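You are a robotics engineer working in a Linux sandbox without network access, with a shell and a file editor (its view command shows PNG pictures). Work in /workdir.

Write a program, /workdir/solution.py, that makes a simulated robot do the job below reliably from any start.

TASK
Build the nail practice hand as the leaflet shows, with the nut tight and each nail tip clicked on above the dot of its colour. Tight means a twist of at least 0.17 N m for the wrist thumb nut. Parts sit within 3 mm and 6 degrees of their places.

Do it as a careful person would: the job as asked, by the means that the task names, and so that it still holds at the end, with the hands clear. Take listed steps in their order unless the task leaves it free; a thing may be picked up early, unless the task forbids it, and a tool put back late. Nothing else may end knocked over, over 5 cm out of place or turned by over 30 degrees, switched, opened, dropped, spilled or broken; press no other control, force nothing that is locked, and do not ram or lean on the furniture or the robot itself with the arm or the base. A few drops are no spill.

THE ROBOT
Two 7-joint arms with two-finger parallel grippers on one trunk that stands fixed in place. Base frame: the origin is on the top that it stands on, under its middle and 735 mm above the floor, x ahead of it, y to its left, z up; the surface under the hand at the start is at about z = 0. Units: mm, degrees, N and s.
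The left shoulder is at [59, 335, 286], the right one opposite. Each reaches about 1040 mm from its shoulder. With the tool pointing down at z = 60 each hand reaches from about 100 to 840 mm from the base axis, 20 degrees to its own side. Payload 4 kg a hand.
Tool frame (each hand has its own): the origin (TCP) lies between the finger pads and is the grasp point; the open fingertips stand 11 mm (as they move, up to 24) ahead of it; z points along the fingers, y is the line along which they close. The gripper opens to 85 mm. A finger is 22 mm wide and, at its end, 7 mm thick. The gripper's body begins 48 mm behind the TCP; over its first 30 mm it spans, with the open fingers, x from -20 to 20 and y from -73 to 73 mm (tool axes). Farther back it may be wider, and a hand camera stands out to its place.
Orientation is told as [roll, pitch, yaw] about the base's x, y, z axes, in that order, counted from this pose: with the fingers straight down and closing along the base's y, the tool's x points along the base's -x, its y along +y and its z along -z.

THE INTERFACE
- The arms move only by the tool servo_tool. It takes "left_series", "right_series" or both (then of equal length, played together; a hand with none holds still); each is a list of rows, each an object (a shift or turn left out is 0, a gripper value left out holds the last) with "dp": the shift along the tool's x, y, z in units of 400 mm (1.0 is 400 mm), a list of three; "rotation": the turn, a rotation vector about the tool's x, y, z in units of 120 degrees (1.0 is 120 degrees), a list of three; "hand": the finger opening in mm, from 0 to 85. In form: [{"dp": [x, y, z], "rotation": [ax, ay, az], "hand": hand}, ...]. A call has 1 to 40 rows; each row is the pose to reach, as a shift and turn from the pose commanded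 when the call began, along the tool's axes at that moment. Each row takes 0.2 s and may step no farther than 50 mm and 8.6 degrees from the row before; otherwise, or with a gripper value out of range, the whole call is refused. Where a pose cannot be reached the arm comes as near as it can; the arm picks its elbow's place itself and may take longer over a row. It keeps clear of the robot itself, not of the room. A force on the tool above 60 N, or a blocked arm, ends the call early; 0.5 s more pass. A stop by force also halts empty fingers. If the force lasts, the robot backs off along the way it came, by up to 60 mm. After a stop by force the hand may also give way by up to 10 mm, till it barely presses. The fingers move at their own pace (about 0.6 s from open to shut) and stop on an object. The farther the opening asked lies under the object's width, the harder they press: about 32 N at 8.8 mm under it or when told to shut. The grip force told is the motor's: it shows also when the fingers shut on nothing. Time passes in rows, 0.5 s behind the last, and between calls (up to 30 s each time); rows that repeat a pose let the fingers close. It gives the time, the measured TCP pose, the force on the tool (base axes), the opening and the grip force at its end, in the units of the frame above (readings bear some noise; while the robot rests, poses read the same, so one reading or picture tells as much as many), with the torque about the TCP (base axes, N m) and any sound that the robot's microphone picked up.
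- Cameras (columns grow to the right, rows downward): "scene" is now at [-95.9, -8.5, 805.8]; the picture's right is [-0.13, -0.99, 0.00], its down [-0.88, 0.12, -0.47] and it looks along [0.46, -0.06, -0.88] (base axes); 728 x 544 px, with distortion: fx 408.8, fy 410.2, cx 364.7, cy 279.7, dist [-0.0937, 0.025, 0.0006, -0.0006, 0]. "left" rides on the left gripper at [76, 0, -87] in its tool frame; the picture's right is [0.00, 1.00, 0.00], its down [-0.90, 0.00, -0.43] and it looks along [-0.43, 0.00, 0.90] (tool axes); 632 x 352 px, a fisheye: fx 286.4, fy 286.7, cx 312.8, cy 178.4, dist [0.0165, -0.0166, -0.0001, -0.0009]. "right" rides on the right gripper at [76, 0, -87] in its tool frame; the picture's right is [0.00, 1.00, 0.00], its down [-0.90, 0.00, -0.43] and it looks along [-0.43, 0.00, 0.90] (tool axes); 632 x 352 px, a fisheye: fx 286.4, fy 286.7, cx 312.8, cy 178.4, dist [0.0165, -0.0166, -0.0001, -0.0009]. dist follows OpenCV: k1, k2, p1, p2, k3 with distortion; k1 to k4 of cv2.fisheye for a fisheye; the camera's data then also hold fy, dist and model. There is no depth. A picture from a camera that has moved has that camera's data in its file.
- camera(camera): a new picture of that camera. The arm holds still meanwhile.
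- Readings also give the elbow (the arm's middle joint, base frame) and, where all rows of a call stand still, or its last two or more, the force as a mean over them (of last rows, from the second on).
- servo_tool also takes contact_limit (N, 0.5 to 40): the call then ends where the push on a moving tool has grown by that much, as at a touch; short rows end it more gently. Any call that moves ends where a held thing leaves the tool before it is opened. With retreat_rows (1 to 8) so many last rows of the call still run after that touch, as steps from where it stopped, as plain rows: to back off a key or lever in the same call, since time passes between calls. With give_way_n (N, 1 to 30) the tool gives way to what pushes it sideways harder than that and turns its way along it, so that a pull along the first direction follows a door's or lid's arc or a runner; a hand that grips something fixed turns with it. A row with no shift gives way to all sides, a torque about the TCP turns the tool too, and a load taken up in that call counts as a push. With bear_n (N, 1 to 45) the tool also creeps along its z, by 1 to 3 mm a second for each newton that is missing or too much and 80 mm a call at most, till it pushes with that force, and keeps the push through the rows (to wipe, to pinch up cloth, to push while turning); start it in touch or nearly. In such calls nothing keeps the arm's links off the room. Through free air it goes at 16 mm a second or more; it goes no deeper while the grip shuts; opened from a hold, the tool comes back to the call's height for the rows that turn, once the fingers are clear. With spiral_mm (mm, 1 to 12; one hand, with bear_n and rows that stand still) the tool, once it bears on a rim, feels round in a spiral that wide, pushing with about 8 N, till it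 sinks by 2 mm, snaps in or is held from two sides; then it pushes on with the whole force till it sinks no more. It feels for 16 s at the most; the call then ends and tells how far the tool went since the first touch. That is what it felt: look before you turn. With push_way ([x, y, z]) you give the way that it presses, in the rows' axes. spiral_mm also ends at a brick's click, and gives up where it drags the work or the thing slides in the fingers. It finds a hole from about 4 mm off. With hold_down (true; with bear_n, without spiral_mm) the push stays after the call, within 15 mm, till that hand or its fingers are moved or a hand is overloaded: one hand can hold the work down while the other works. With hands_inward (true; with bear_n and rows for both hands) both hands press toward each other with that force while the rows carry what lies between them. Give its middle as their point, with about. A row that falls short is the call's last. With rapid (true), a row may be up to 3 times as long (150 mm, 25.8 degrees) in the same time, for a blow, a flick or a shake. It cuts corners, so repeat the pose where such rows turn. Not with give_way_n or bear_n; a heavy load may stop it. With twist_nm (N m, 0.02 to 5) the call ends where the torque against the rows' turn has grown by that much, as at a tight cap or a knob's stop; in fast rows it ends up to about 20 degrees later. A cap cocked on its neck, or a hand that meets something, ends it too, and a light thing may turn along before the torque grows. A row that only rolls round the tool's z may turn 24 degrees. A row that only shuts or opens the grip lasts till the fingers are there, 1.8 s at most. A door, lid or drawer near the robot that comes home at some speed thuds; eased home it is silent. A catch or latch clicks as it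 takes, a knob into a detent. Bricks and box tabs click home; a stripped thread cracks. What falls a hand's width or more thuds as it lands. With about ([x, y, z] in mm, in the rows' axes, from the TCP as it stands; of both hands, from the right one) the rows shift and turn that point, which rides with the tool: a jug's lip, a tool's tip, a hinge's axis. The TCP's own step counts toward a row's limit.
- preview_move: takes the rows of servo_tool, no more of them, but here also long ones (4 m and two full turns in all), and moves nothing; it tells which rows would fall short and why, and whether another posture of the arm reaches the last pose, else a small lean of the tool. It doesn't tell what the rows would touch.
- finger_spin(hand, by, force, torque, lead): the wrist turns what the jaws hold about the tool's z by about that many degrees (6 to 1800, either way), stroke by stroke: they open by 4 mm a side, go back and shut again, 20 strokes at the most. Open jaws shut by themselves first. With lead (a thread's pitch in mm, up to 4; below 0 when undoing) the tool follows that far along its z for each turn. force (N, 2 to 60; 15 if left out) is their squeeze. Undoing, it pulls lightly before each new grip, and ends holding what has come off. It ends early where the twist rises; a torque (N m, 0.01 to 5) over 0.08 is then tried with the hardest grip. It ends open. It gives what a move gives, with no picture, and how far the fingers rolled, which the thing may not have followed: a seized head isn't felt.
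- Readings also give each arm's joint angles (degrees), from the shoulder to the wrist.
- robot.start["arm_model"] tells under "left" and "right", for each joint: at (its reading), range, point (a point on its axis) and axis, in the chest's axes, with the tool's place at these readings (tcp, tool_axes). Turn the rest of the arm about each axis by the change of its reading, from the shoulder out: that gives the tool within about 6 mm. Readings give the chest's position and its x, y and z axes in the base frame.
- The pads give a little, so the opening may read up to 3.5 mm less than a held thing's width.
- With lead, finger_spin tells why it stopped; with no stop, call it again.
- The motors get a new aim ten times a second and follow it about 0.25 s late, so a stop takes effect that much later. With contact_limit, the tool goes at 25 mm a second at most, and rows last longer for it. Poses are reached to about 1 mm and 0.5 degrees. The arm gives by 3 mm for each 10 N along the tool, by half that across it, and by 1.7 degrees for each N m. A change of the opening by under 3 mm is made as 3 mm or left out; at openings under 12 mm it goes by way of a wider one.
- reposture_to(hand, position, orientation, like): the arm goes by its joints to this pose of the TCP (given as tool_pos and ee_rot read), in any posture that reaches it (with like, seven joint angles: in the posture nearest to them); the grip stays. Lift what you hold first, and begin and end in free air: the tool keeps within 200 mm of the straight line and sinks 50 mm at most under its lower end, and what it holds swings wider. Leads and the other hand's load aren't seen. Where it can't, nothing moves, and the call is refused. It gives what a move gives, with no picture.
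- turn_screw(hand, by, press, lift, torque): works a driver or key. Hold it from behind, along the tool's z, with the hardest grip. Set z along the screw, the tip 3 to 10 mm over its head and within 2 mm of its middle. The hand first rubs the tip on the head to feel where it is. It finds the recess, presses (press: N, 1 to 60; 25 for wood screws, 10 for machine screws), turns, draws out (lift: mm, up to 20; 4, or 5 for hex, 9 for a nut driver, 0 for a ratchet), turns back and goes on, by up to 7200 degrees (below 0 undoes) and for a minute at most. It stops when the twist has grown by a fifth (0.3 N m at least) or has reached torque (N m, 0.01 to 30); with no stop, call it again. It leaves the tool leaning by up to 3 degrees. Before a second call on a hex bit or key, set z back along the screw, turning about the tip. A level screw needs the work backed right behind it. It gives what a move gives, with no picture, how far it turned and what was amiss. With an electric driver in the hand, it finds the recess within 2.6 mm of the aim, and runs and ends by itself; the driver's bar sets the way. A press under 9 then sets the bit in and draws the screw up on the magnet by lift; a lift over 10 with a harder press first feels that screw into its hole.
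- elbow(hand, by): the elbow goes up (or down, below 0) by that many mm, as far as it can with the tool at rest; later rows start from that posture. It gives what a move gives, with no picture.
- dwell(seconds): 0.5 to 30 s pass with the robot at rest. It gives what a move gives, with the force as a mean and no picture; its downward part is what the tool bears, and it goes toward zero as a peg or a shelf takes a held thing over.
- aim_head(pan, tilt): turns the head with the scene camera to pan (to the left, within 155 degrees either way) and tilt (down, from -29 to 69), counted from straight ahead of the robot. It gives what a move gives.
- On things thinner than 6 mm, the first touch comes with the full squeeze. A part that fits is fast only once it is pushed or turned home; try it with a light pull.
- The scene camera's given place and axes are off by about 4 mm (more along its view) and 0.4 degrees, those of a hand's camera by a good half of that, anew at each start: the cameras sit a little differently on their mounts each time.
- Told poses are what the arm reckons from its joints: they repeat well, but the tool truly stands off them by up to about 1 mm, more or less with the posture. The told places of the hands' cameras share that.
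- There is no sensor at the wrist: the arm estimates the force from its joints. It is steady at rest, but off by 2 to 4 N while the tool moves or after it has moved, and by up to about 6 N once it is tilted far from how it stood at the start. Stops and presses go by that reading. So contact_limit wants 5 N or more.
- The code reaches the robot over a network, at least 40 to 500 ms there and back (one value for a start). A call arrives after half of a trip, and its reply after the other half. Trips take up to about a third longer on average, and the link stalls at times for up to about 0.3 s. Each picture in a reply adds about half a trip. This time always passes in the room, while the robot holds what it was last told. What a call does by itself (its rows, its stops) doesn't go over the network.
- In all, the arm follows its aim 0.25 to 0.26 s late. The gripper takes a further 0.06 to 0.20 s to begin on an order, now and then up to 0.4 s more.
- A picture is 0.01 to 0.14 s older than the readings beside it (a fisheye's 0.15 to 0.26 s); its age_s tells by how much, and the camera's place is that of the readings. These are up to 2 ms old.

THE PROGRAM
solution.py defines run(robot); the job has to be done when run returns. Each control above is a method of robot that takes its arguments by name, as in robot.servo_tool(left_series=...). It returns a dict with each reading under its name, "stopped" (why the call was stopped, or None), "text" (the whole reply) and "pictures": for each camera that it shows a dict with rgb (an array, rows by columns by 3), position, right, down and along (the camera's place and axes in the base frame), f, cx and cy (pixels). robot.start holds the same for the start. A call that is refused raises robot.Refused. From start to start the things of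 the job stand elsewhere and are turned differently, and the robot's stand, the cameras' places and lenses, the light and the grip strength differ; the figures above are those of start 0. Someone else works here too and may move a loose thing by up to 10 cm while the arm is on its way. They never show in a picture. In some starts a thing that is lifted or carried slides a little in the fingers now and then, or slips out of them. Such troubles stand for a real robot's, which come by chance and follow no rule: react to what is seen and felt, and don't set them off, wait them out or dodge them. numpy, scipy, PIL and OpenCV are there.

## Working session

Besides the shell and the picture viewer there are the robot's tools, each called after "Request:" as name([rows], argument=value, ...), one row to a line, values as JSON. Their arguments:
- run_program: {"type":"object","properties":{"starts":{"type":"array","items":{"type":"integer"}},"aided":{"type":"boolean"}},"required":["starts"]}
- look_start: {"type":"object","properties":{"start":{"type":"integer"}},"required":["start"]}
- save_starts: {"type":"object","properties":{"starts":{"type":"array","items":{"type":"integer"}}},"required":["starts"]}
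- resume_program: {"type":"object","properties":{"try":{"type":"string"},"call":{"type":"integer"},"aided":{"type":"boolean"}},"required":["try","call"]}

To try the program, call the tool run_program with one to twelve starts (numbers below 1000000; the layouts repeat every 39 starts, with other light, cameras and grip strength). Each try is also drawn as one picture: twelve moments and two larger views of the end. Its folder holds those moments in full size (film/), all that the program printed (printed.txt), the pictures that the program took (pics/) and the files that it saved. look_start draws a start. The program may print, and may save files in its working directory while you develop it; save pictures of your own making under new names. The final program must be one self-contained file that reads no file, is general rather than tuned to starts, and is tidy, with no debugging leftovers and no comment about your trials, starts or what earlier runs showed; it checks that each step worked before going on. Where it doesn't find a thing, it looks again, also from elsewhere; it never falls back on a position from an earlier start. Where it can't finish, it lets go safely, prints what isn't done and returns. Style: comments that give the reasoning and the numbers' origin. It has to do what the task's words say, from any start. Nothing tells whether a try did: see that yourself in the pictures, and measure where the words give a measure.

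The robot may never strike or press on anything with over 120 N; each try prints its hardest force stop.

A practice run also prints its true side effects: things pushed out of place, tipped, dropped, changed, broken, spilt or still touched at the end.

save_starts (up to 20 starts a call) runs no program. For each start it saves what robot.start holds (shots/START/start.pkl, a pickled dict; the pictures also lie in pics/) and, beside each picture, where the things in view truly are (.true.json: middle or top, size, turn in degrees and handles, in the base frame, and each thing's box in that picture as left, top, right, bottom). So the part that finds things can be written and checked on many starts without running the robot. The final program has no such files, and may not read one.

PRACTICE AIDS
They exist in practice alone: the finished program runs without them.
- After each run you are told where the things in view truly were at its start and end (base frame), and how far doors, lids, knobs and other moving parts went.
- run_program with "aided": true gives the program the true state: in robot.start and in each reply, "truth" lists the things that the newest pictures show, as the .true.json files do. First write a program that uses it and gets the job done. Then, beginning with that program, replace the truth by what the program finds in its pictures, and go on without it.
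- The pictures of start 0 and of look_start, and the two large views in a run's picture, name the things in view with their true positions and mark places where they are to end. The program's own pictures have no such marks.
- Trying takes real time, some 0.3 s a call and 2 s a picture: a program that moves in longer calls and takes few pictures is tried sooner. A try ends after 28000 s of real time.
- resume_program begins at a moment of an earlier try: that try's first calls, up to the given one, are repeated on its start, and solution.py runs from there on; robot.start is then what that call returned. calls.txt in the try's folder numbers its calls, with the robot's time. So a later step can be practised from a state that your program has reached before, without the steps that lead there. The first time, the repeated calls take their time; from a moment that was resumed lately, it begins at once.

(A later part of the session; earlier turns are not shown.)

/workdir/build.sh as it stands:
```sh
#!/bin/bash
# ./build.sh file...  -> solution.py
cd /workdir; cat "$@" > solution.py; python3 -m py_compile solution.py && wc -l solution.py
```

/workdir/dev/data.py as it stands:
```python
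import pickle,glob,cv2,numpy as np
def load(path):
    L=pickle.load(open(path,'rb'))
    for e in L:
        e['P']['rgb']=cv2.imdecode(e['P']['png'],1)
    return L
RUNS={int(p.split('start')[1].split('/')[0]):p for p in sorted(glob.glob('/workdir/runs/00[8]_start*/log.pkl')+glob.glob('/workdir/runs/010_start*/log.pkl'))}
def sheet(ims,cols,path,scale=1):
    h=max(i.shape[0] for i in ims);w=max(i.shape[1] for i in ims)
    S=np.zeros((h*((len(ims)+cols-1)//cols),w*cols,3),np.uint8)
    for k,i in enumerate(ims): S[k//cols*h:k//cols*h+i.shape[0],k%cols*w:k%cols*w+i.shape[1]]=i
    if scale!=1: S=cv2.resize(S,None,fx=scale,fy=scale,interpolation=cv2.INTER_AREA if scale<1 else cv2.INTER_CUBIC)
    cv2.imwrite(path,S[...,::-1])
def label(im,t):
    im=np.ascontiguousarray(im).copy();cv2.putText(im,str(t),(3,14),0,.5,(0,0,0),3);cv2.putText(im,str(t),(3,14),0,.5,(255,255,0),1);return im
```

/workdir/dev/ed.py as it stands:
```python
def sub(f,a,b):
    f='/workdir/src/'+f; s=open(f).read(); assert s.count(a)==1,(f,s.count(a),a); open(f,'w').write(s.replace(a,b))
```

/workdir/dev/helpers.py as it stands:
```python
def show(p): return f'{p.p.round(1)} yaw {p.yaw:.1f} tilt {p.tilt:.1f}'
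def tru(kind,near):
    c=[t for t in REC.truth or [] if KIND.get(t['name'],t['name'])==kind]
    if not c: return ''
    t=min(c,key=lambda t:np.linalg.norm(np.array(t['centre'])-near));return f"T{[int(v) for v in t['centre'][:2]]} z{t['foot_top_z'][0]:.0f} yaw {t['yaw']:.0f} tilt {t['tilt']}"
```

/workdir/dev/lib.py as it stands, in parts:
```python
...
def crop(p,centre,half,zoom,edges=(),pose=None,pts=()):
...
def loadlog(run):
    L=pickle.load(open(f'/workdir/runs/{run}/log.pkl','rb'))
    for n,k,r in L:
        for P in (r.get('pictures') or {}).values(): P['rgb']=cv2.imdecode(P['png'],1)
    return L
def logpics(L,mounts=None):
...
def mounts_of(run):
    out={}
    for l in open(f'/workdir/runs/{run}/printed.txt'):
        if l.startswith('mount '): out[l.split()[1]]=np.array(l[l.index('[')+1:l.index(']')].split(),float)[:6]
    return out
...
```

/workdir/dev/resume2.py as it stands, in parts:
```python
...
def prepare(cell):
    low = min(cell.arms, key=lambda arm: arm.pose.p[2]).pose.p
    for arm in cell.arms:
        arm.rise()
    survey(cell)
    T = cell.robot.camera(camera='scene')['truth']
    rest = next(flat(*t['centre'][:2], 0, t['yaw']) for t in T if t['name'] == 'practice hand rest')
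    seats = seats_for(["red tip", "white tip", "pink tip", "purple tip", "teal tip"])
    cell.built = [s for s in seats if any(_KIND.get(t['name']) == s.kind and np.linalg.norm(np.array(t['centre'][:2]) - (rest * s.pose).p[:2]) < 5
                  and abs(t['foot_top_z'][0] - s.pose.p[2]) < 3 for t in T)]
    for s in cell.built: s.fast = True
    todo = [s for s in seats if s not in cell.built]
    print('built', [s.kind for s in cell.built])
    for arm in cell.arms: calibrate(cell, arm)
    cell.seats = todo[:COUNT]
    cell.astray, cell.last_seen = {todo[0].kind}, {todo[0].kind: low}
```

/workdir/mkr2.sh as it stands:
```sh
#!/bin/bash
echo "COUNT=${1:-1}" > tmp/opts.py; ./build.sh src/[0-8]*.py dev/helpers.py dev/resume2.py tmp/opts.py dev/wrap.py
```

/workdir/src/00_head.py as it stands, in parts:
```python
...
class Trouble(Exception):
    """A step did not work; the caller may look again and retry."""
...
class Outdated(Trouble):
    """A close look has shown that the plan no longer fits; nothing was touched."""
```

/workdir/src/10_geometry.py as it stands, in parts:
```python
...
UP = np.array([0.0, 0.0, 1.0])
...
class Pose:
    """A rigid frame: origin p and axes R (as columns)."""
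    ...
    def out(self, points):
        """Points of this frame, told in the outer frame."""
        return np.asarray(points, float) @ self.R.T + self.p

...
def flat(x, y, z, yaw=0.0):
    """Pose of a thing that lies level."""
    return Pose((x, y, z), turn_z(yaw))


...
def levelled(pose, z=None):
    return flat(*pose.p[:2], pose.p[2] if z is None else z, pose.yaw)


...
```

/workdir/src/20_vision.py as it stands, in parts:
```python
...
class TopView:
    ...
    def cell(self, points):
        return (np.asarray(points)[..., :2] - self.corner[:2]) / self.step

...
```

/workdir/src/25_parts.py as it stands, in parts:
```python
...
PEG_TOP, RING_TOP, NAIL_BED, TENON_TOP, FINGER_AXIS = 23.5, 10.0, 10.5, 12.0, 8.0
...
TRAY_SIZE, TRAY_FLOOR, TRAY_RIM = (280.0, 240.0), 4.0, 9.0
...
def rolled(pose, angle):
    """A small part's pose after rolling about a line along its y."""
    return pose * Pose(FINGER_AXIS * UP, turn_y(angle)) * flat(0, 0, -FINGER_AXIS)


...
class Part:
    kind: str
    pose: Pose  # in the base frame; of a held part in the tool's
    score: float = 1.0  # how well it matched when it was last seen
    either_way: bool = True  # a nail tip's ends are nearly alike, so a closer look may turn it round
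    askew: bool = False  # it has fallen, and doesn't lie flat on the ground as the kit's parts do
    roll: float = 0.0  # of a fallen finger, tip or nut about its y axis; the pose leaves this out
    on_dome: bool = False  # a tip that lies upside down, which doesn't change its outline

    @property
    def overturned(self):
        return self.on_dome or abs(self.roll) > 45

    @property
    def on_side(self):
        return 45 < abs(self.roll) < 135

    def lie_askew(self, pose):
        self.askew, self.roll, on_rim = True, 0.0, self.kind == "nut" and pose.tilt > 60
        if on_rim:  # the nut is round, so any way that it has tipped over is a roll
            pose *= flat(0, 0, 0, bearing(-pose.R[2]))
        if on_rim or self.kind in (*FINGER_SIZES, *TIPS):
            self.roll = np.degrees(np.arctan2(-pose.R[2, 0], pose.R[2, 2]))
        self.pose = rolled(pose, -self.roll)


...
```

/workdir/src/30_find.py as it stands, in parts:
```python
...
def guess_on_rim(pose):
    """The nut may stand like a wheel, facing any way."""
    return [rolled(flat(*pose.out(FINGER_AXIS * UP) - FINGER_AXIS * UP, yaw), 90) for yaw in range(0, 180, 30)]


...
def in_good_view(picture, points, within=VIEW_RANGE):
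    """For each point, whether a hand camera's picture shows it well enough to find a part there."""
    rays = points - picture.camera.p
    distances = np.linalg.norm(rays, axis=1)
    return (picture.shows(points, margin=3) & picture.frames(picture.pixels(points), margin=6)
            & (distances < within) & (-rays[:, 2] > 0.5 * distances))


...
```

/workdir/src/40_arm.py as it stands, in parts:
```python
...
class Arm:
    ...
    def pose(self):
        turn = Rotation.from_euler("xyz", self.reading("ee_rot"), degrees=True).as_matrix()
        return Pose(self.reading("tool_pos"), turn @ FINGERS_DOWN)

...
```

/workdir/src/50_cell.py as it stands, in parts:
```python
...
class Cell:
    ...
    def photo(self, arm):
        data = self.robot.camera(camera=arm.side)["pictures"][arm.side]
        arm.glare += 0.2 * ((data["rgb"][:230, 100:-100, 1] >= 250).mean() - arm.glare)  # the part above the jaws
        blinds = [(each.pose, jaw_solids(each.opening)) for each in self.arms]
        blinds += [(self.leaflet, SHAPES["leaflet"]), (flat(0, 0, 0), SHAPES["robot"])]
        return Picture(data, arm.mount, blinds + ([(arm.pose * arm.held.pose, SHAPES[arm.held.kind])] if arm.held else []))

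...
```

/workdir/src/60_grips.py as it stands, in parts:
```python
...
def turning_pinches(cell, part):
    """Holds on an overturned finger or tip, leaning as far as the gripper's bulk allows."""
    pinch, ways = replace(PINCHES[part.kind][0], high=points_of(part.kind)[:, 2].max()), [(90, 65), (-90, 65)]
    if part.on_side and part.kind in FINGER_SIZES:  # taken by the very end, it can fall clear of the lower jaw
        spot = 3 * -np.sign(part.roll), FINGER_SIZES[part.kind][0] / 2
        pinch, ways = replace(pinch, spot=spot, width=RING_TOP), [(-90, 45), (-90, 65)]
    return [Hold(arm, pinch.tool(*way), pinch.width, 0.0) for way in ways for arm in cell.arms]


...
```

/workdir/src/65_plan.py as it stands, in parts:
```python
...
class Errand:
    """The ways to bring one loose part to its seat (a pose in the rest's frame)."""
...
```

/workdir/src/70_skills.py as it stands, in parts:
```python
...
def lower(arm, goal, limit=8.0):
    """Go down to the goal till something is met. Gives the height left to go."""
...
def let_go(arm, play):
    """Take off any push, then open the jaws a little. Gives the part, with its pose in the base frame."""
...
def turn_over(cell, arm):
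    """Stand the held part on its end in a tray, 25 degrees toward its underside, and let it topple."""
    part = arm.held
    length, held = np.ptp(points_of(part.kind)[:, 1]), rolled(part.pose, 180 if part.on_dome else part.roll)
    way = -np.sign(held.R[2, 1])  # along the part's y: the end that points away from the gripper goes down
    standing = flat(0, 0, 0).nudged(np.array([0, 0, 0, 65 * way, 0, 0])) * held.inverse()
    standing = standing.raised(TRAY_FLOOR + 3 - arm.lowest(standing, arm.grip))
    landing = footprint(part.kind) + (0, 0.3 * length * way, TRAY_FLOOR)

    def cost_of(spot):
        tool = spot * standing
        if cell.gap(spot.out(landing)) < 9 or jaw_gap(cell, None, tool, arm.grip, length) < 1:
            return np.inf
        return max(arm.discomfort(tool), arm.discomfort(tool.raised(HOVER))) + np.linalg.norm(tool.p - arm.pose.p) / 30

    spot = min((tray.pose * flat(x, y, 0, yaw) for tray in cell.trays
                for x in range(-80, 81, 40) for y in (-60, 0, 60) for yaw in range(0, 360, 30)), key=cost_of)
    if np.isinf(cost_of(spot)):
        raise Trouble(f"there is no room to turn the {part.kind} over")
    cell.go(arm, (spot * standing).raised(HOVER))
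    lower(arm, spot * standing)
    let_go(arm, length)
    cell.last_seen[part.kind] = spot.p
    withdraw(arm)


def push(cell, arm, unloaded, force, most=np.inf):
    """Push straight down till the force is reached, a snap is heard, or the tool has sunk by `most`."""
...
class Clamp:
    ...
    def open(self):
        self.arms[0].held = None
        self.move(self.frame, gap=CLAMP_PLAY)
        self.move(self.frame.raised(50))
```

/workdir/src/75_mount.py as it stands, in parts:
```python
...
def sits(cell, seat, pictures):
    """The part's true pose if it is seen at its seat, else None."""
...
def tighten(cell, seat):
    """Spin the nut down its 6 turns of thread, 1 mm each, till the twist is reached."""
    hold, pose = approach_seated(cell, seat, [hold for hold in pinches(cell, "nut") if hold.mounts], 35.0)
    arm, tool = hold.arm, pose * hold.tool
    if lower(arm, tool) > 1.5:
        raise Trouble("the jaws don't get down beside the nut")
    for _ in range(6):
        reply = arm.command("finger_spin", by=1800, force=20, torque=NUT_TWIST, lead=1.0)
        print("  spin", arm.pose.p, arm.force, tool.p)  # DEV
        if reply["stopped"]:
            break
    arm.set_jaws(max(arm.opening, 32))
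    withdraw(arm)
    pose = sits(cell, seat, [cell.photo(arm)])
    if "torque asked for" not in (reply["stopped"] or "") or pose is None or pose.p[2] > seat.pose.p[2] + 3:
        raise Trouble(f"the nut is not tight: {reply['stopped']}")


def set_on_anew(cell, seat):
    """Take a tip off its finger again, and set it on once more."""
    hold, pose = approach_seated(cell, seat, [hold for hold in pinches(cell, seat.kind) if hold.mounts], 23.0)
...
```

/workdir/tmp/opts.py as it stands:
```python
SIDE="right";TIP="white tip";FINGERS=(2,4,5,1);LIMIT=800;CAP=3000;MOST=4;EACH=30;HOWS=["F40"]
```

View /workdir/tmp/a.png

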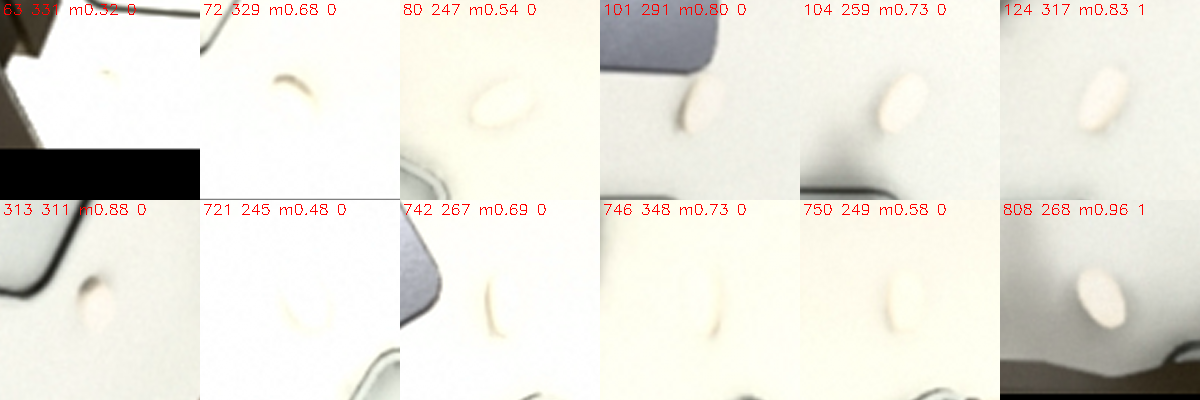

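```bash
cd /workdir/dev; export OMP_NUM_THREADS=1 OPENBLAS_NUM_THREADS=1; for r in 036_start53 037_start46 037_start60 037_start54; do python3 verdict.py $r | cut -c1-250; tail -1 ../runs/$r/calls.txt; done; python3 - <<'E'
s=open('resume2.py').read()
s=s.replace("    for s in cell.built: s.fast = True\n","    if not COUNT: cell.built = list(seats)\n    for s in cell.built: s.fast = True\n")
s=s.replace("    cell.seats = todo[:COUNT]\n    cell.astray","    cell.seats = cell.built + todo[:COUNT]\n    if COUNT: cell.astray")
open('resume2.py','w').write(s)
E
cd ..; ./mkr2.sh 1
```

```text
036_start53 13 {'1:little finger': [2.5, 3.0, 0.0, -3.9], '12:teal tip': [1.1, 2.3, 0.5, -0.9]}
642 1451.8 s servo_tool
037_start46 13 {'1:little finger': [3.1, 3.3, 1.0, -2.9], '12:teal tip': [1.5, 2.0, 0.5, -0.9]}
535 1078.0 s servo_tool
037_start60 13 {'4:finger': [-2.9, 2.0, 0.0, 3.1], '9:white tip': [-2.1, -0.8, 0.5, -0.9], '11:purple tip': [-2.6, 1.8, 0.5, -0.9]}
641 1501.2 s servo_tool
037_start54 13 {'2:finger': [-1.1, -2.1, 0.0, 8.1], '8:red tip': [1.8, 1.2, 0.5, 2.1], '9:white tip': [3.8, -1.9, 1.5, 3.1], '10:pink tip': [2.4, 0.9, 0.5, 2.1]}
1033 2255.8 s servo_tool
2873 solution.py
```

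Request:
resume_program(try="057_start89", call=426, aided=true)

```text
start 89: the program ran to its end; ended at 3690 s after 330 calls; force stops 0; side effects: none; picture: runs/058_start89/film.png
truly, at the start (base frame, mm): practice hand rest middle [314.0, 227.0, 31.0], turned -92.0 degrees; palm piece middle [379.0, 445.0, 16.0], turned -80.0 degrees; practice thumb middle [497.0, -113.0, 12.0], turned 3.0 degrees; practice finger middle [472.0, 188.0, 8.0], turned 1.0 degrees; practice long finger middle [400.0, -79.0, 12.0], turned 85.0 degrees; practice finger middle [398.0, -170.0, 12.0], turned 86.0 degrees; practice little finger middle [412.0, -43.0, 12.0], turned -90.0 degrees; hand back piece middle [357.0, 573.0, 10.0], turned -80.0 degrees; red nail tip middle [323.0, -43.0, 8.0], turned -90.0 degrees; white nail tip middle [316.0, -172.0, 8.0], turned 99.0 degrees; pink nail tip middle [230.0, 29.0, 4.0], turned -71.0 degrees; purple nail tip middle [286.0, -50.0, 8.0], turned -29.0 degrees; teal nail tip middle [323.0, -141.0, 8.0], turned -90.0 degrees; wrist thumb nut middle [272.0, 373.0, 11.0], turned 162.0 degrees; practice hand leaflet middle [654.0, 145.0, 133.0], turned -89.0 degrees; finger parts tray middle [393.0, -92.0, 5.0], turned -90.0 degrees
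truly, at the end (base frame, mm): practice hand rest middle [311.0, 225.0, 31.0], turned -93.0 degrees; palm piece middle [358.0, 234.0, 26.0], turned -93.0 degrees; practice thumb middle [340.0, 174.0, 34.0], turned -37.0 degrees; practice finger middle [278.0, 198.0, 34.0], turned -71.0 degrees; practice long finger middle [267.0, 229.0, 34.0], turned -87.0 degrees; practice finger middle [278.0, 260.0, 34.0], turned -102.0 degrees; practice little finger middle [296.0, 288.0, 34.0], turned -119.0 degrees; hand back piece middle [358.0, 234.0, 44.0], turned -93.0 degrees; red nail tip middle [323.0, -43.0, 8.0], turned -90.0 degrees; white nail tip middle [316.0, -172.0, 8.0], turned 99.0 degrees; pink nail tip middle [230.0, 29.0, 4.0], turned -71.0 degrees; purple nail tip middle [286.0, -50.0, 8.0], turned -29.0 degrees; teal nail tip middle [323.0, -141.0, 8.0], turned -90.0 degrees; wrist thumb nut middle [392.0, 237.0, 57.0], turned -34.0 degrees; palm parts tray middle [337.0, 506.0, 5.0], turned -80.0 degrees
truly, parts that move: card reader cancel key slides from 0 (shut) to 2 (open) mm: -0 at the start, -0 to -0 on the way, -0 at the end; card reader enter key slides from 0 (shut) to 2 (open) mm: -0 at the start, -0 to -0 on the way, -0 at the end
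                                                                                                                                                                                                                                                                                                                                                                                                                                                                                                                                                                                                                                                                                                                                                                                                                                                                                                                                                                                                                                                                                                                                                                                                                                                                                                                                                                                                                                                                                                                                                                                                                                                                                                                                                                                                                                                                                                                                                                                                                                                                                                                                                                                                              .
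the nut has slipped out of the jaws. | the nut is not tight: the grip shut on nothing. | the nut is not tight: None. | the nut is not tight: None. | the nut is not tight: None. | the nut is not tight: the grip shut on nothing. | the nut is not tight: the grip shut on nothing. | Stopping: the nut could not be put on. | Not done: nut.
calls 331 real 4934 cpu 119 t 3690.2
```

```bash
cd /workdir; grep -v "^  \(stock\|rest\|tray\)\|^survey\|^elbow\|^  ->" runs/058_start89/printed.txt | cut -c1-215 | head -90
```

```text
built ['palm', 'little finger', 'finger', 'thumb', 'finger', 'long finger', 'back']
mount left 4 [ 0.4  3.4  0.6 -0.2 -0.2 -0.1 -1.7 -4.1  0.1]
mount right 4 [-0.3  2.4 -6.1 -0.1  0.2  0.   1.2 -0.  -0. ]
== palm 47
== little finger 47
== finger 47
== thumb 47
== finger 47
== long finger 47
== back 47
== nut 47
search nut 250 [420. 480.   0.] 730
  fallen? nut [342.3 399.7  17.4] yaw 107.2 tilt 92.0 0.94
  examined nut [341.7 399.8  16.8] yaw 106.6 tilt 89.6 0.85 1.00 0.43 level 0.21 -0.40 T[340, 407] z0 yaw -164 tilt 90
  examined nut [341.9 399.7  16.8] yaw 106.5 tilt 89.3 0.87 1.00 0.49 level 0.21 -0.40 T[340, 407] z0 yaw -164 tilt 90
-- slide nut [('left', [107.0, -0.0])] [347.1 382.4   8.9] yaw 106.5 tilt 0.0 75
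  askew nut [ 0.4  0.5  0.8 -0.2 -0.1 -0.2] 0.94 0.55 T[340, 407] z0 yaw -164 tilt 90
  pressed [ 0.6  0.3 -3.8 -0.1  0.3 -0.3] [-0.4  0.3  0.3]
  slid [  7.  -25.4   0.    0.    0.    0.2] [ 0.1  1.8 -1. ]
  now [347.1 382.4   9.6] yaw 106.5 tilt 0.0 T[348, 386] z4 yaw -99 tilt 180
  examined nut [348.2 385.9   5.1] yaw -3.0 tilt 0.7 0.82 1.00 0.48 level 0.82 0.48 T[348, 386] z4 yaw -99 tilt 180
-- carry nut [('left', [81.0, -20.0])] [337.7 415.1   4. ] yaw -20.2 tilt 0.0 96
  located nut [348.5 385.7   4.5] yaw -5.7 tilt 0.0 0.75 1.00 0.49 T[348, 386] z4 yaw -99 tilt 180
  at grip [ 0.1  0.2  0.   0.   0.2 -0.1] [-0.8 -0.2 -0.6]
  gripped 24.4 31.4 [ 1.1  0.2 -0.  -0.   0.  -0.3] 0.90
  [106] servo_tool stopped in row 4 (left hand): the held thing left the tool; the commanded pose is now the measured one
Trying again: the nut has slipped out of the jaws.
  sits nut [-0.3 -0.5  6.8  0.  -0.  -0. ] 0.17 1.00 T[350, 387] z4 yaw -103 tilt 180 wanted [393.4 239.9  49.4] yaw -92.0 tilt 0.0 False
search nut 250 [360. 390.   0.] 730
  examined nut [349.9 386.5   4.3] yaw 3.8 tilt 0.7 0.81 1.00 0.46 level 0.81 0.46 T[350, 387] z4 yaw -103 tilt 180
-- carry nut [('left', [90.0, -20.0])] [337.7 415.1   4. ] yaw 9.8 tilt 0.0 127
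  located nut [350.7 386.2   3.9] yaw 8.0 tilt 0.0 0.76 1.00 0.49 T[350, 387] z4 yaw -103 tilt 180
  at grip [ 0.2  0.2 -0.2 -0.  -0.3 -0. ] [-0.6 -0.4  2.3]
  gripped 24.8 30.8 [ 1.3 -0.1  0.   0.   0.   0.8] 0.93
  in hand [ 0.  -0.1  0. ] [-0.  -0.3  0. ] 0.67 0.68 0.41 [337.6 415.1  44. ] yaw 9.7 tilt 0.2 T[337, 415] z44 yaw -94 tilt 180
  in hand [ 0.5 -0.3  0.8] [-0.7 -6.3  0.1] 0.72 0.79 0.39 [337.4 414.6  44.8] yaw 9.8 tilt 6.3 T[337, 415] z44 yaw -94 tilt 180
  [143] servo_tool stopped in row 6 (left hand): the force on the tool changed by as much as was asked; the commanded pose now lies on the row's line, as far along as the tool got
  examined nut [337.5 415.    3.8] yaw 4.5 tilt 0.8 0.89 1.00 0.45 level 0.89 0.46 T[338, 415] z4 yaw -94 tilt 180
-- mount nut [('left', [94.0, 0.0])] None 153
  located nut [337.7 415.2   4.2] yaw 10.9 tilt 0.0 0.92 1.00 0.41 T[338, 415] z4 yaw -94 tilt 180
  at grip [-0.1 -0.3 -0.3  0.1  0.   0.2] [-0.4 -1.3  1.1]
  gripped 24.8 30.7 [ 0.6 -0.3  0.   0.   0.   0.9] 0.83
  base back [ 1.6 -0.2  0.1 -0.   0.  -0.5] 0.61 0.53 T[361, 237] z38 yaw -93 tilt 0 [360.9 236.5  37.7] yaw -92.7 tilt 0.0
  stud [-0.9 -0.3] 0.46 1.00
  in hand [-0.2 -0.6 -0. ] [ 0.1 -0.3  0. ] 0.85 0.70 0.44 [393.5 240.6  70. ] yaw -91.8 tilt 0.3 T[394, 241] z70 yaw 170 tilt 180
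  in hand [ 0.1 -0.6 -0.5] [ 0.  -0.3  0. ] 0.86 0.70 0.44 [393.2 240.6  69.6] yaw -91.8 tilt 0.3 T[394, 241] z70 yaw 170 tilt 180
  down -3.0 [-0.5  0.2  4.5 -0.5  0.2 -0.1] [ 0.1  0.9 -0.9] [0.1 0.1 0.2]
  sits nut [ 1.3  0.2 -0.6 -0.   0.   0.1] 0.82 1.00 T[394, 240] z50 yaw 171 tilt 180 wanted [392.3 239.8  49.7] yaw -92.2 tilt 0.0 False
  sits nut [ 1.4  0.  -0.2  0.   0.   0.9] 0.84 1.00 T[394, 240] z50 yaw 171 tilt 180 wanted [392.7 239.8  49.5] yaw -92.2 tilt 0.0 False
  [183] finger_spin fingers rolled: 960.0 / strokes: 6
  spin [394.4 240.1  75.4] [-0.6 -0.7  0.9] [394.  239.8  75.8]
  [184] finger_spin fingers rolled: 900.0 / strokes: 6
  spin [394.1 240.4  76.6] [-1.3 -1.  -0.2] [394.  239.8  75.8]
  [185] finger_spin fingers rolled: 900.0 / strokes: 6
  spin [393.9 241.   78. ] [-0.9 -0.3  0.2] [394.  239.8  75.8]
  [186] finger_spin fingers rolled: 900.0 / strokes: 6
  spin [393.3 241.9  80.5] [-0.5 -1.2  0.8] [394.  239.8  75.8]
  [187] finger_spin fingers rolled: 900.0 / strokes: 6
  spin [393.  242.3  82.6] [-0.8 -1.1  1.4] [394.  239.8  75.8]
  [188] finger_spin fingers rolled: 720.0 / strokes: 5 / stopped: the grip shut on nothing
  spin [391.5 241.4  88.2] [-1.5  0.  -0.5] [394.  239.8  75.8]
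  sits nut [ 0.6  0.  -0.4  0.  -0.  -0.5] 0.91 1.00 T[396, 241] z50 yaw -58 tilt 180 wanted [394.9 241.3  50. ] yaw -91.7 tilt 0.0 False
Trying again: the nut is not tight: the grip shut on nothing.
  sits nut [ 0.2 -0.2 -0.3  0.  -0.   0.7] 0.83 1.00 T[396, 241] z50 yaw -58 tilt 180 wanted [394.6 241.2  49.4] yaw -91.5 tilt 0.0 False
  sits nut [ 2.  -0.4  0.1  0.   0.   1.4] 0.84 1.00 T[396, 241] z50 yaw -58 tilt 180 wanted [393.7 241.3  49.7] yaw -91.7 tilt 0.0 False
  [211] finger_spin fingers rolled: 960.0 / strokes: 6
  spin [395.2 240.7  76.7] [-0.2 -0.9  0.3] [395.7 240.8  76.4]
  [212] finger_spin fingers rolled: 900.0 / strokes: 6
  spin [394.8 241.2  76.9] [-0.4 -1.   0.8] [395.7 240.8  76.4]
  [213] finger_spin fingers rolled: 900.0 / strokes: 6
  spin [394.  242.   78.3] [-1.1 -1.2  0.4] [395.7 240.8  76.4]
  [214] finger_spin fingers rolled: 900.0 / strokes: 6
  spin [394.9 240.4  80.1] [-1.3  0.1  1.7] [395.7 240.8  76.4]
  [215] finger_spin fingers rolled: 900.0 / strokes: 6
  spin [394.8 241.1  79.3] [-1.   0.3  1.5] [395.7 240.8  76.4]
  [216] finger_spin fingers rolled: 900.0 / strokes: 6
  spin [394.1 242.   80.7] [-0.2  0.5  0.1] [395.7 240.8  76.4]
  sits nut [ 0.5  0.6 -0.4 -0.  -0.  -0.6] 0.85 1.00 T[395, 241] z50 yaw -129 tilt 180 wanted [394.4 240.7  49.7] yaw -91.9 tilt 0.0 False
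Trying again: the nut is not tight: None.
  sits nut [-0.5 -0.2 -0.2  0.   0.   0.2] 0.87 1.00 T[395, 241] z50 yaw -129 tilt 180 wanted [394.4 241.1  49.4] yaw -91.6 tilt 0.0 False
  sits nut [ 0.5 -0.2  0.4 -0.   0.   0.1] 0.85 1.00 T[395, 241] z50 yaw -129 tilt 180 wanted [393.9 240.9  49.6] yaw -91.8 tilt 0.0 False
  [238] finger_spin fingers rolled: 960.0 / strokes: 6
  spin [394.1 241.2  77. ] [ 0.  -0.3  0.3] [394.4 240.8  76.6]
  [239] finger_spin fingers rolled: 900.0 / strokes: 6
  spin [394.3 241.9  77.3] [-0.4  0.3  0.6] [394.4 240.8  76.6]
  [240] finger_spin fingers rolled: 900.0 / strokes: 6
  spin [394.8 242.2  77.4] [0.3 0.1 1.2] [394.4 240.8  76.6]
  [241] finger_spin fingers rolled: 900.0 / strokes: 6
  spin [394.7 241.7  79.1] [-0.4  0.4  1.6] [394.4 240.8  76.6]
  [242] finger_spin fingers rolled: 900.0 / strokes: 6
```

```bash
cd /workdir/dev; export OMP_NUM_THREADS=1 OPENBLAS_NUM_THREADS=1; cat > _b.py <<'E'
from lib import *
rows=[]
for run,ids,c in (('057_start89',range(405,424),(338,414,18)),('058_start89',range(148,170),(338,415,18))):
    L=loadlog(run); P=logpics(L,mounts_of(run)); ims=[]
    for i,cam,p,t,read in P:
        if cam=='scene' or i not in ids: continue
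        c=np.array(c,float)
        if in_good_view(p,c[None],250)[0]:
            im=crop(p,c,17,300); cv2.putText(im,f"{run} {i} {np.linalg.norm(c-p.camera.p):.0f}",(2,14),0,0.5,(255,255,0),1); ims.append(im)
    ims=ims[-4:]
    while len(ims)<4: ims.append(np.zeros_like(ims[0]))
    rows.append(np.hstack(ims))
cv2.imwrite('/workdir/tmp/a.png',np.vstack(rows)[...,::-1])
E
python3 _b.py; cd ..; cat runs/05[67]*/printed.txt | grep -A1 "^  down" | grep -B1 "sits nut" | grep "down" | wc -l;  for f in runs/05[67]*/printed.txt; do awk '/^== nut/{p=1} /^== red/{p=0} p&&/^  down/{printf "d%s ", $2} p&&/sits nut/{gsub(/[\[\]]/," "); printf "s%s ", $5} END{print ""}' $f; done
```

```text
0
d-1.6 s5.5 s6.1 s-0.4 
d-1.2 s1.6 s6.4 s0. 
d3.7 d-0.5 s2. s6.2 s-0.2 
d3.2 d4.4 d3.0 d-1.3 s5.5 s6.2 s-0.3 
d3.2 d3.0 d3.5 d-1.2 s5.8 s6.3 s-0.1 
d3.3 d2.9 d3.6 d-1.4 s5.9 s5.8 s-0.2 
d3.5 d-1.2 s5.9 s6.9 s0.2 
d-1.5 s5.4 s6.5 s-0.5 
d-1.4 s6. s5.5 s0.2 
s6.8 d3.4 d3.6 d3.3 d3.3 d-1.2 s1.7 s6.5 s-0. 
d2.8 d3.2 d2.9 d4.2 d-2.0 s1.9 s7.3 s-0.8 
d-1.3 s6. s6.2 s-0.2 
s6.7 s6.7 
d-1.7 s5.8 s6.3 s-0.2 
d-0.8 s6. s6. s-0.1 
d4.6 d3.8 d-0.7 s5.9 s6.3 s0. 
```

View /workdir/tmp/a.png

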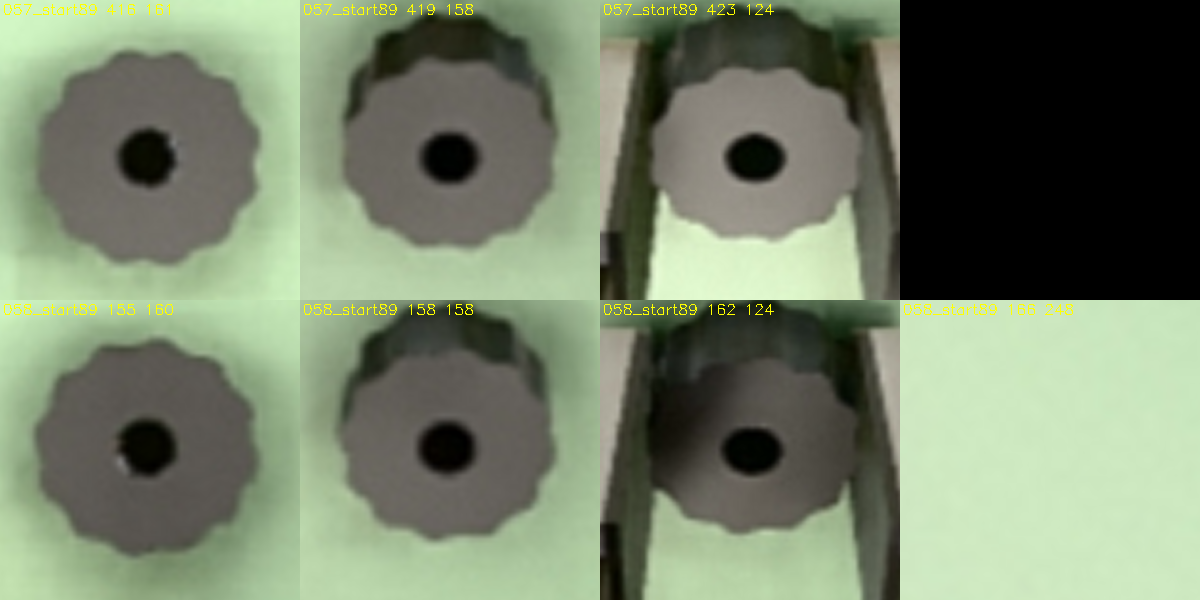

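```bash
cd /workdir/dev; export OMP_NUM_THREADS=1 OPENBLAS_NUM_THREADS=1; cat > _a.py <<'E'
from ed import sub
sub('30_find.py','''    """The nut may stand like a wheel, facing any way."""
    return [rolled(flat(*pose.out(FINGER_AXIS * UP) - FINGER_AXIS * UP, yaw), 90) for yaw in range(0, 180, 30)]''',
'''    """The nut may stand like a wheel. Its faces look alike, so its top is left on the side where it was."""
    foot = pose.out(FINGER_AXIS * UP) - FINGER_AXIS * UP
    return [rolled(flat(*foot, pose.yaw + turn), 90) for turn in range(-75, 76, 30)]''')
sub('25_parts.py','''    on_dome: bool = False  # a tip that lies upside down, which doesn't change its outline''',
'''    upside_down: bool = False  # of a tip or the nut, whose outline is then the same''')
import glob,re
for f in glob.glob('/workdir/src/*.py'):
    s=open(f).read()
    if 'on_dome' in s: open(f,'w').write(s.replace('on_dome','upside_down'))
sub('70_skills.py','''    let_go(arm, length)
    cell.last_seen[part.kind] = spot.p
''','''    let_go(arm, length)
    cell.last_seen[part.kind] = spot.p
    if part.kind == "nut":  # it is thick enough to stay on its rim, and no look would then tell its top
        cell.loose.append(Part("nut", part.pose))
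        cell.loose[-1].lie_askew(spot * Pose(12 * UP, turn_x(90 * way)) * flat(0, 0, -7))
''')
sub('60_grips.py','''"""Holds on an overturned finger or tip, leaning''','''"""Holds on an overturned part, leaning''')
sub('75_mount.py','''    arm, tool = hold.arm, pose * hold.tool
    if lower(arm, tool) > 1.5:
        raise Trouble("the jaws don't get down beside the nut")
    for _ in range(6):
''','''    arm, tool, was_down = hold.arm, pose * hold.tool, pose.p[2] < seat.pose.p[2] + 3
    if lower(arm, tool) > 1.5:
        raise Trouble("the jaws don't get down beside the nut")
    for _ in range(2 if was_down else 6):  # one call makes about two and a half turns
''')
sub('75_mount.py','''    pose = sits(cell, seat, [cell.photo(arm)])
    if "torque asked for"''','''    pose = sits(cell, seat, [cell.photo(arm)])
    if pose and was_down and not reply["stopped"]:  # the wrong way up, it drops over the stud without taking the thread
        cell.built.remove(seat)
        cell.loose.append(Part("nut", levelled(pose), upside_down=True))
        cell.astray.add("nut")
        raise Outdated("the nut spins freely, so it is upside down")
    if "torque asked for"''')
E
python3 _a.py; cat ../src/10_geometry.py ../src/00_head.py; cd ..; cat runs/057*/printed.txt | grep "^  ring" | awk '{print $(NF-2)}' | sort -n | tr '\n' ' '; grep -c "^  spin" runs/05[67]*/printed.txt | cut -d: -f2 | tr '\n' ' '
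```

```text
# --------------------------------------------------------------------------
# Geometry (mm and degrees throughout)
# --------------------------------------------------------------------------
UP = np.array([0.0, 0.0, 1.0])
FINGERS_DOWN = np.diag([-1.0, 1.0, -1.0])  # tool axes at orientation [0, 0, 0]


def wrap(angle):
    return (angle + 180.0) % 360.0 - 180.0


def toward(angle):
    """Level unit vector."""
    return np.array([np.cos(np.radians(angle)), np.sin(np.radians(angle)), 0.0])


def bearing(v):
    return np.degrees(np.arctan2(v[1], v[0]))


def turn_z(angle):
    c, s = toward(angle)[:2]
    return np.array([[c, -s, 0.0], [s, c, 0.0], [0.0, 0.0, 1.0]])


def turn_y(angle):
    c, s = toward(angle)[:2]
    return np.array([[c, 0.0, s], [0.0, 1.0, 0.0], [-s, 0.0, c]])


class Pose:
    """A rigid frame: origin p and axes R (as columns)."""

    def __init__(self, p, R):
        self.p, self.R = np.array(p, float), np.array(R, float)

    def __mul__(self, other):
        return Pose(self.p + self.R @ other.p, self.R @ other.R)

    def inverse(self):
        return Pose(-self.R.T @ self.p, self.R.T)

    def out(self, points):
        """Points of this frame, told in the outer frame."""
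        return np.asarray(points, float) @ self.R.T + self.p

    def into(self, points):
        return (np.asarray(points, float) - self.p) @ self.R

    def shifted(self, shift):
        return Pose(self.p + shift, self.R)

    def raised(self, height):
        return self.shifted(height * UP)

    def nudged(self, step):
        """Shifted by step[:3] and turned by step[3:] about its own origin, in outer axes."""
        return Pose(self.p + step[:3], Rotation.from_rotvec(step[3:], degrees=True).as_matrix() @ self.R)

    def step_to(self, other):
        return np.r_[other.p - self.p, Rotation.from_matrix(other.R @ self.R.T).as_rotvec(degrees=True)]

    @property
    def yaw(self):
        """Turn about the vertical, read off the y axis: that one stays level in a tool that leans."""
        return wrap(bearing(self.R[:, 1]) - 90.0)

    @property
    def tilt(self):
        return np.degrees(np.arccos(np.clip(self.R[2, 2], -1, 1)))


def between(start, goal, step, turn=7.0, most=1000):
    """Poses on the straight way to the goal, at most `step` mm and `turn` degrees apart."""
    way = start.step_to(goal)
    count = int(np.clip(np.ceil(max(np.linalg.norm(way[:3]) / step, np.linalg.norm(way[3:]) / turn)), 1, most))
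    return [start.nudged(way * (k + 1) / count) for k in range(count)]


def flat(x, y, z, yaw=0.0):
    """Pose of a thing that lies level."""
    return Pose((x, y, z), turn_z(yaw))


HALF_TURN = flat(0, 0, 0, 180)


def levelled(pose, z=None):
    return flat(*pose.p[:2], pose.p[2] if z is None else z, pose.yaw)


def differ(first, second, shift, turn):
    """Whether two poses differ by more than so many millimetres or degrees, seen from above."""
    return np.linalg.norm((first.p - second.p)[:2]) > shift or abs(wrap(first.yaw - second.yaw)) > turn


def tool_pose(p, heading, lean=0.0):
    """The tool with its camera on the side `heading`, pointing `lean` degrees out to that side.

    The line along which the jaws close always stays level.
    """
    return Pose(p, turn_z(heading + 180.0) @ turn_y(lean) @ FINGERS_DOWN)


def heading_and_lean(tool):
    return wrap(tool.yaw + 180.0), np.degrees(np.arctan2(tool.R[2, 0], -tool.R[2, 2]))


def box_distance(points, low, high):
    """Signed distance from an axis-parallel box, below zero inside."""
    d = np.maximum(np.asarray(low) - points, points - np.asarray(high))
    return np.linalg.norm(np.maximum(d, 0), axis=-1) + np.minimum(d.max(axis=-1), 0)


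def outside(pose, size, points):
    """How far points lie outside a slab, seen from above."""
    return box_distance(pose.into(points)[..., :2], -np.array(size) / 2, np.array(size) / 2)


def post_distance(points, centre, radius, height):
    """Signed distance from an upright cylinder that stands on the table."""
    d = np.stack([np.linalg.norm(points[..., :2] - centre, axis=-1) - radius, points[..., 2] - height], -1)
    return np.linalg.norm(np.maximum(d, 0), axis=-1) + np.minimum(d.max(axis=-1), 0)
"""Build the nail practice hand."""
import contextlib
import copy
import functools
import itertools
import re
from collections import Counter
from dataclasses import dataclass, field, replace

import cv2
import numpy as np
from scipy import ndimage
from scipy.optimize import least_squares
from scipy.spatial import ConvexHull
from scipy.spatial.distance import cdist
from scipy.spatial.transform import Rotation


class Trouble(Exception):
    """A step did not work; the caller may look again and retry."""


class Lost(Trouble):
    """The rest is not to be found any more, so no move near the table is safe."""


class Outdated(Trouble):
    """A close look has shown that the plan no longer fits; nothing was touched."""


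-1.4 -1.4 -1.4 -1.4 -1.2 -1.2 -1.1 -1.0 -1.0 -1.0 -1.0 -0.9 -0.9 -0.9 -0.9 -0.9 -0.7 -0.7 -0.7 -0.7 -0.6 -0.5 -0.4 -0.4 -0.2 -0.0 0.0 0.1 0.2 0.2 0.2 0.2 0.5 0.5 0.6 0.6 0.6 0.6 0.7 0.7 0.8 0.8 0.9 0.9 0.9 1.0 1.1 1.1 1.2 1.3 1.3 1.3 1.4 1.7 1.8 3 3 3 3 3 3 3 3 3 3 3 3 0 3 3 3 
```

```bash
cd /workdir/dev; export OMP_NUM_THREADS=1 OPENBLAS_NUM_THREADS=1; cat > _a.py <<'E'
from ed import sub
sub('70_skills.py','''    if part.kind == "nut":  # it is thick enough to stay on its rim, and no look would then tell its top
        cell.loose.append(Part("nut", part.pose))
        cell.loose[-1].lie_askew(spot * Pose(12 * UP, turn_x(90 * way)) * flat(0, 0, -7))
''','''    if part.kind == "nut":  # so thick, it falls back onto its rim, and no look would tell which face is its top
        cell.loose.append(Part("nut", spot * flat(0, -15 * way, TRAY_FLOOR + 4, -90 * way), askew=True, roll=90.0))
''')
E
python3 _a.py; python3 undef.py; cat > force_flip.py <<'E'


_topple = Errand.topple
def _first_topple(self, margin):
    if not globals().get('FLIPPED') and self.part.kind == 'nut':
        if np.cos(np.radians(self.part.pose.yaw - 106)) < 0:
            self.part.pose = self.part.pose * flat(-2, 0, 0, 180)
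        globals()['FLIPPED'] = True
    return _topple(self, margin)
Errand.topple = _first_topple
CAP = 520
E
cd ..; echo "COUNT=1" > tmp/opts.py; ./build.sh src/[0-8]*.py dev/helpers.py dev/resume2.py dev/force_flip.py tmp/opts.py dev/wrap.py
```

```text
undefined set()
unused {'tpose'} set()
2892 solution.py
```

Request:
resume_program(try="057_start89", call=426, aided=true)

```text
start 89: the program ran to its end; ended at 1747 s after 370 calls; force stops 0; side effects: none; picture: runs/059_start89/film.png
truly, at the start (base frame, mm): practice hand rest middle [314.0, 227.0, 31.0], turned -92.0 degrees; palm piece middle [379.0, 445.0, 16.0], turned -80.0 degrees; practice thumb middle [497.0, -113.0, 12.0], turned 3.0 degrees; practice finger middle [472.0, 188.0, 8.0], turned 1.0 degrees; practice long finger middle [400.0, -79.0, 12.0], turned 85.0 degrees; practice finger middle [398.0, -170.0, 12.0], turned 86.0 degrees; practice little finger middle [412.0, -43.0, 12.0], turned -90.0 degrees; hand back piece middle [357.0, 573.0, 10.0], turned -80.0 degrees; red nail tip middle [323.0, -43.0, 8.0], turned -90.0 degrees; white nail tip middle [316.0, -172.0, 8.0], turned 99.0 degrees; pink nail tip middle [230.0, 29.0, 4.0], turned -71.0 degrees; purple nail tip middle [286.0, -50.0, 8.0], turned -29.0 degrees; teal nail tip middle [323.0, -141.0, 8.0], turned -90.0 degrees; wrist thumb nut middle [272.0, 373.0, 11.0], turned 162.0 degrees; practice hand leaflet middle [654.0, 145.0, 133.0], turned -89.0 degrees; finger parts tray middle [393.0, -92.0, 5.0], turned -90.0 degrees
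truly, at the end (base frame, mm): practice hand rest middle [313.0, 227.0, 31.0], turned -92.0 degrees; palm piece middle [361.0, 236.0, 26.0], turned -92.0 degrees; practice thumb middle [344.0, 177.0, 34.0], turned -37.0 degrees; practice finger middle [282.0, 200.0, 34.0], turned -71.0 degrees; practice long finger middle [270.0, 231.0, 34.0], turned -87.0 degrees; practice finger middle [281.0, 262.0, 34.0], turned -102.0 degrees; practice little finger middle [298.0, 290.0, 34.0], turned -118.0 degrees; hand back piece middle [361.0, 236.0, 44.0], turned -93.0 degrees; red nail tip middle [323.0, -43.0, 8.0], turned -90.0 degrees; white nail tip middle [316.0, -172.0, 8.0], turned 99.0 degrees; pink nail tip middle [230.0, 29.0, 4.0], turned -71.0 degrees; purple nail tip middle [286.0, -50.0, 8.0], turned -29.0 degrees; teal nail tip middle [323.0, -141.0, 8.0], turned -90.0 degrees; wrist thumb nut middle [394.0, 239.0, 57.0], turned -92.0 degrees; palm parts tray middle [337.0, 506.0, 5.0], turned -80.0 degrees
                                                                                                                                                                                                                                                                                                                                                                                                                                                                                                                                                                                                                                                                                                                                                                                                                                                                                                                                                                                                                                                                                                                                                                                                                                                                                                                                                                                                                   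                                                                                                                                                                                                                                                                                                                                                                                                                                                                                                                                                                                                                                                                                                                                                                                                                                                                                                                                                                                                                                                                                .
The hand is built, its nut tight and all tips clicked on.
calls 371 real 1291 cpu 113 t 1746.6
```

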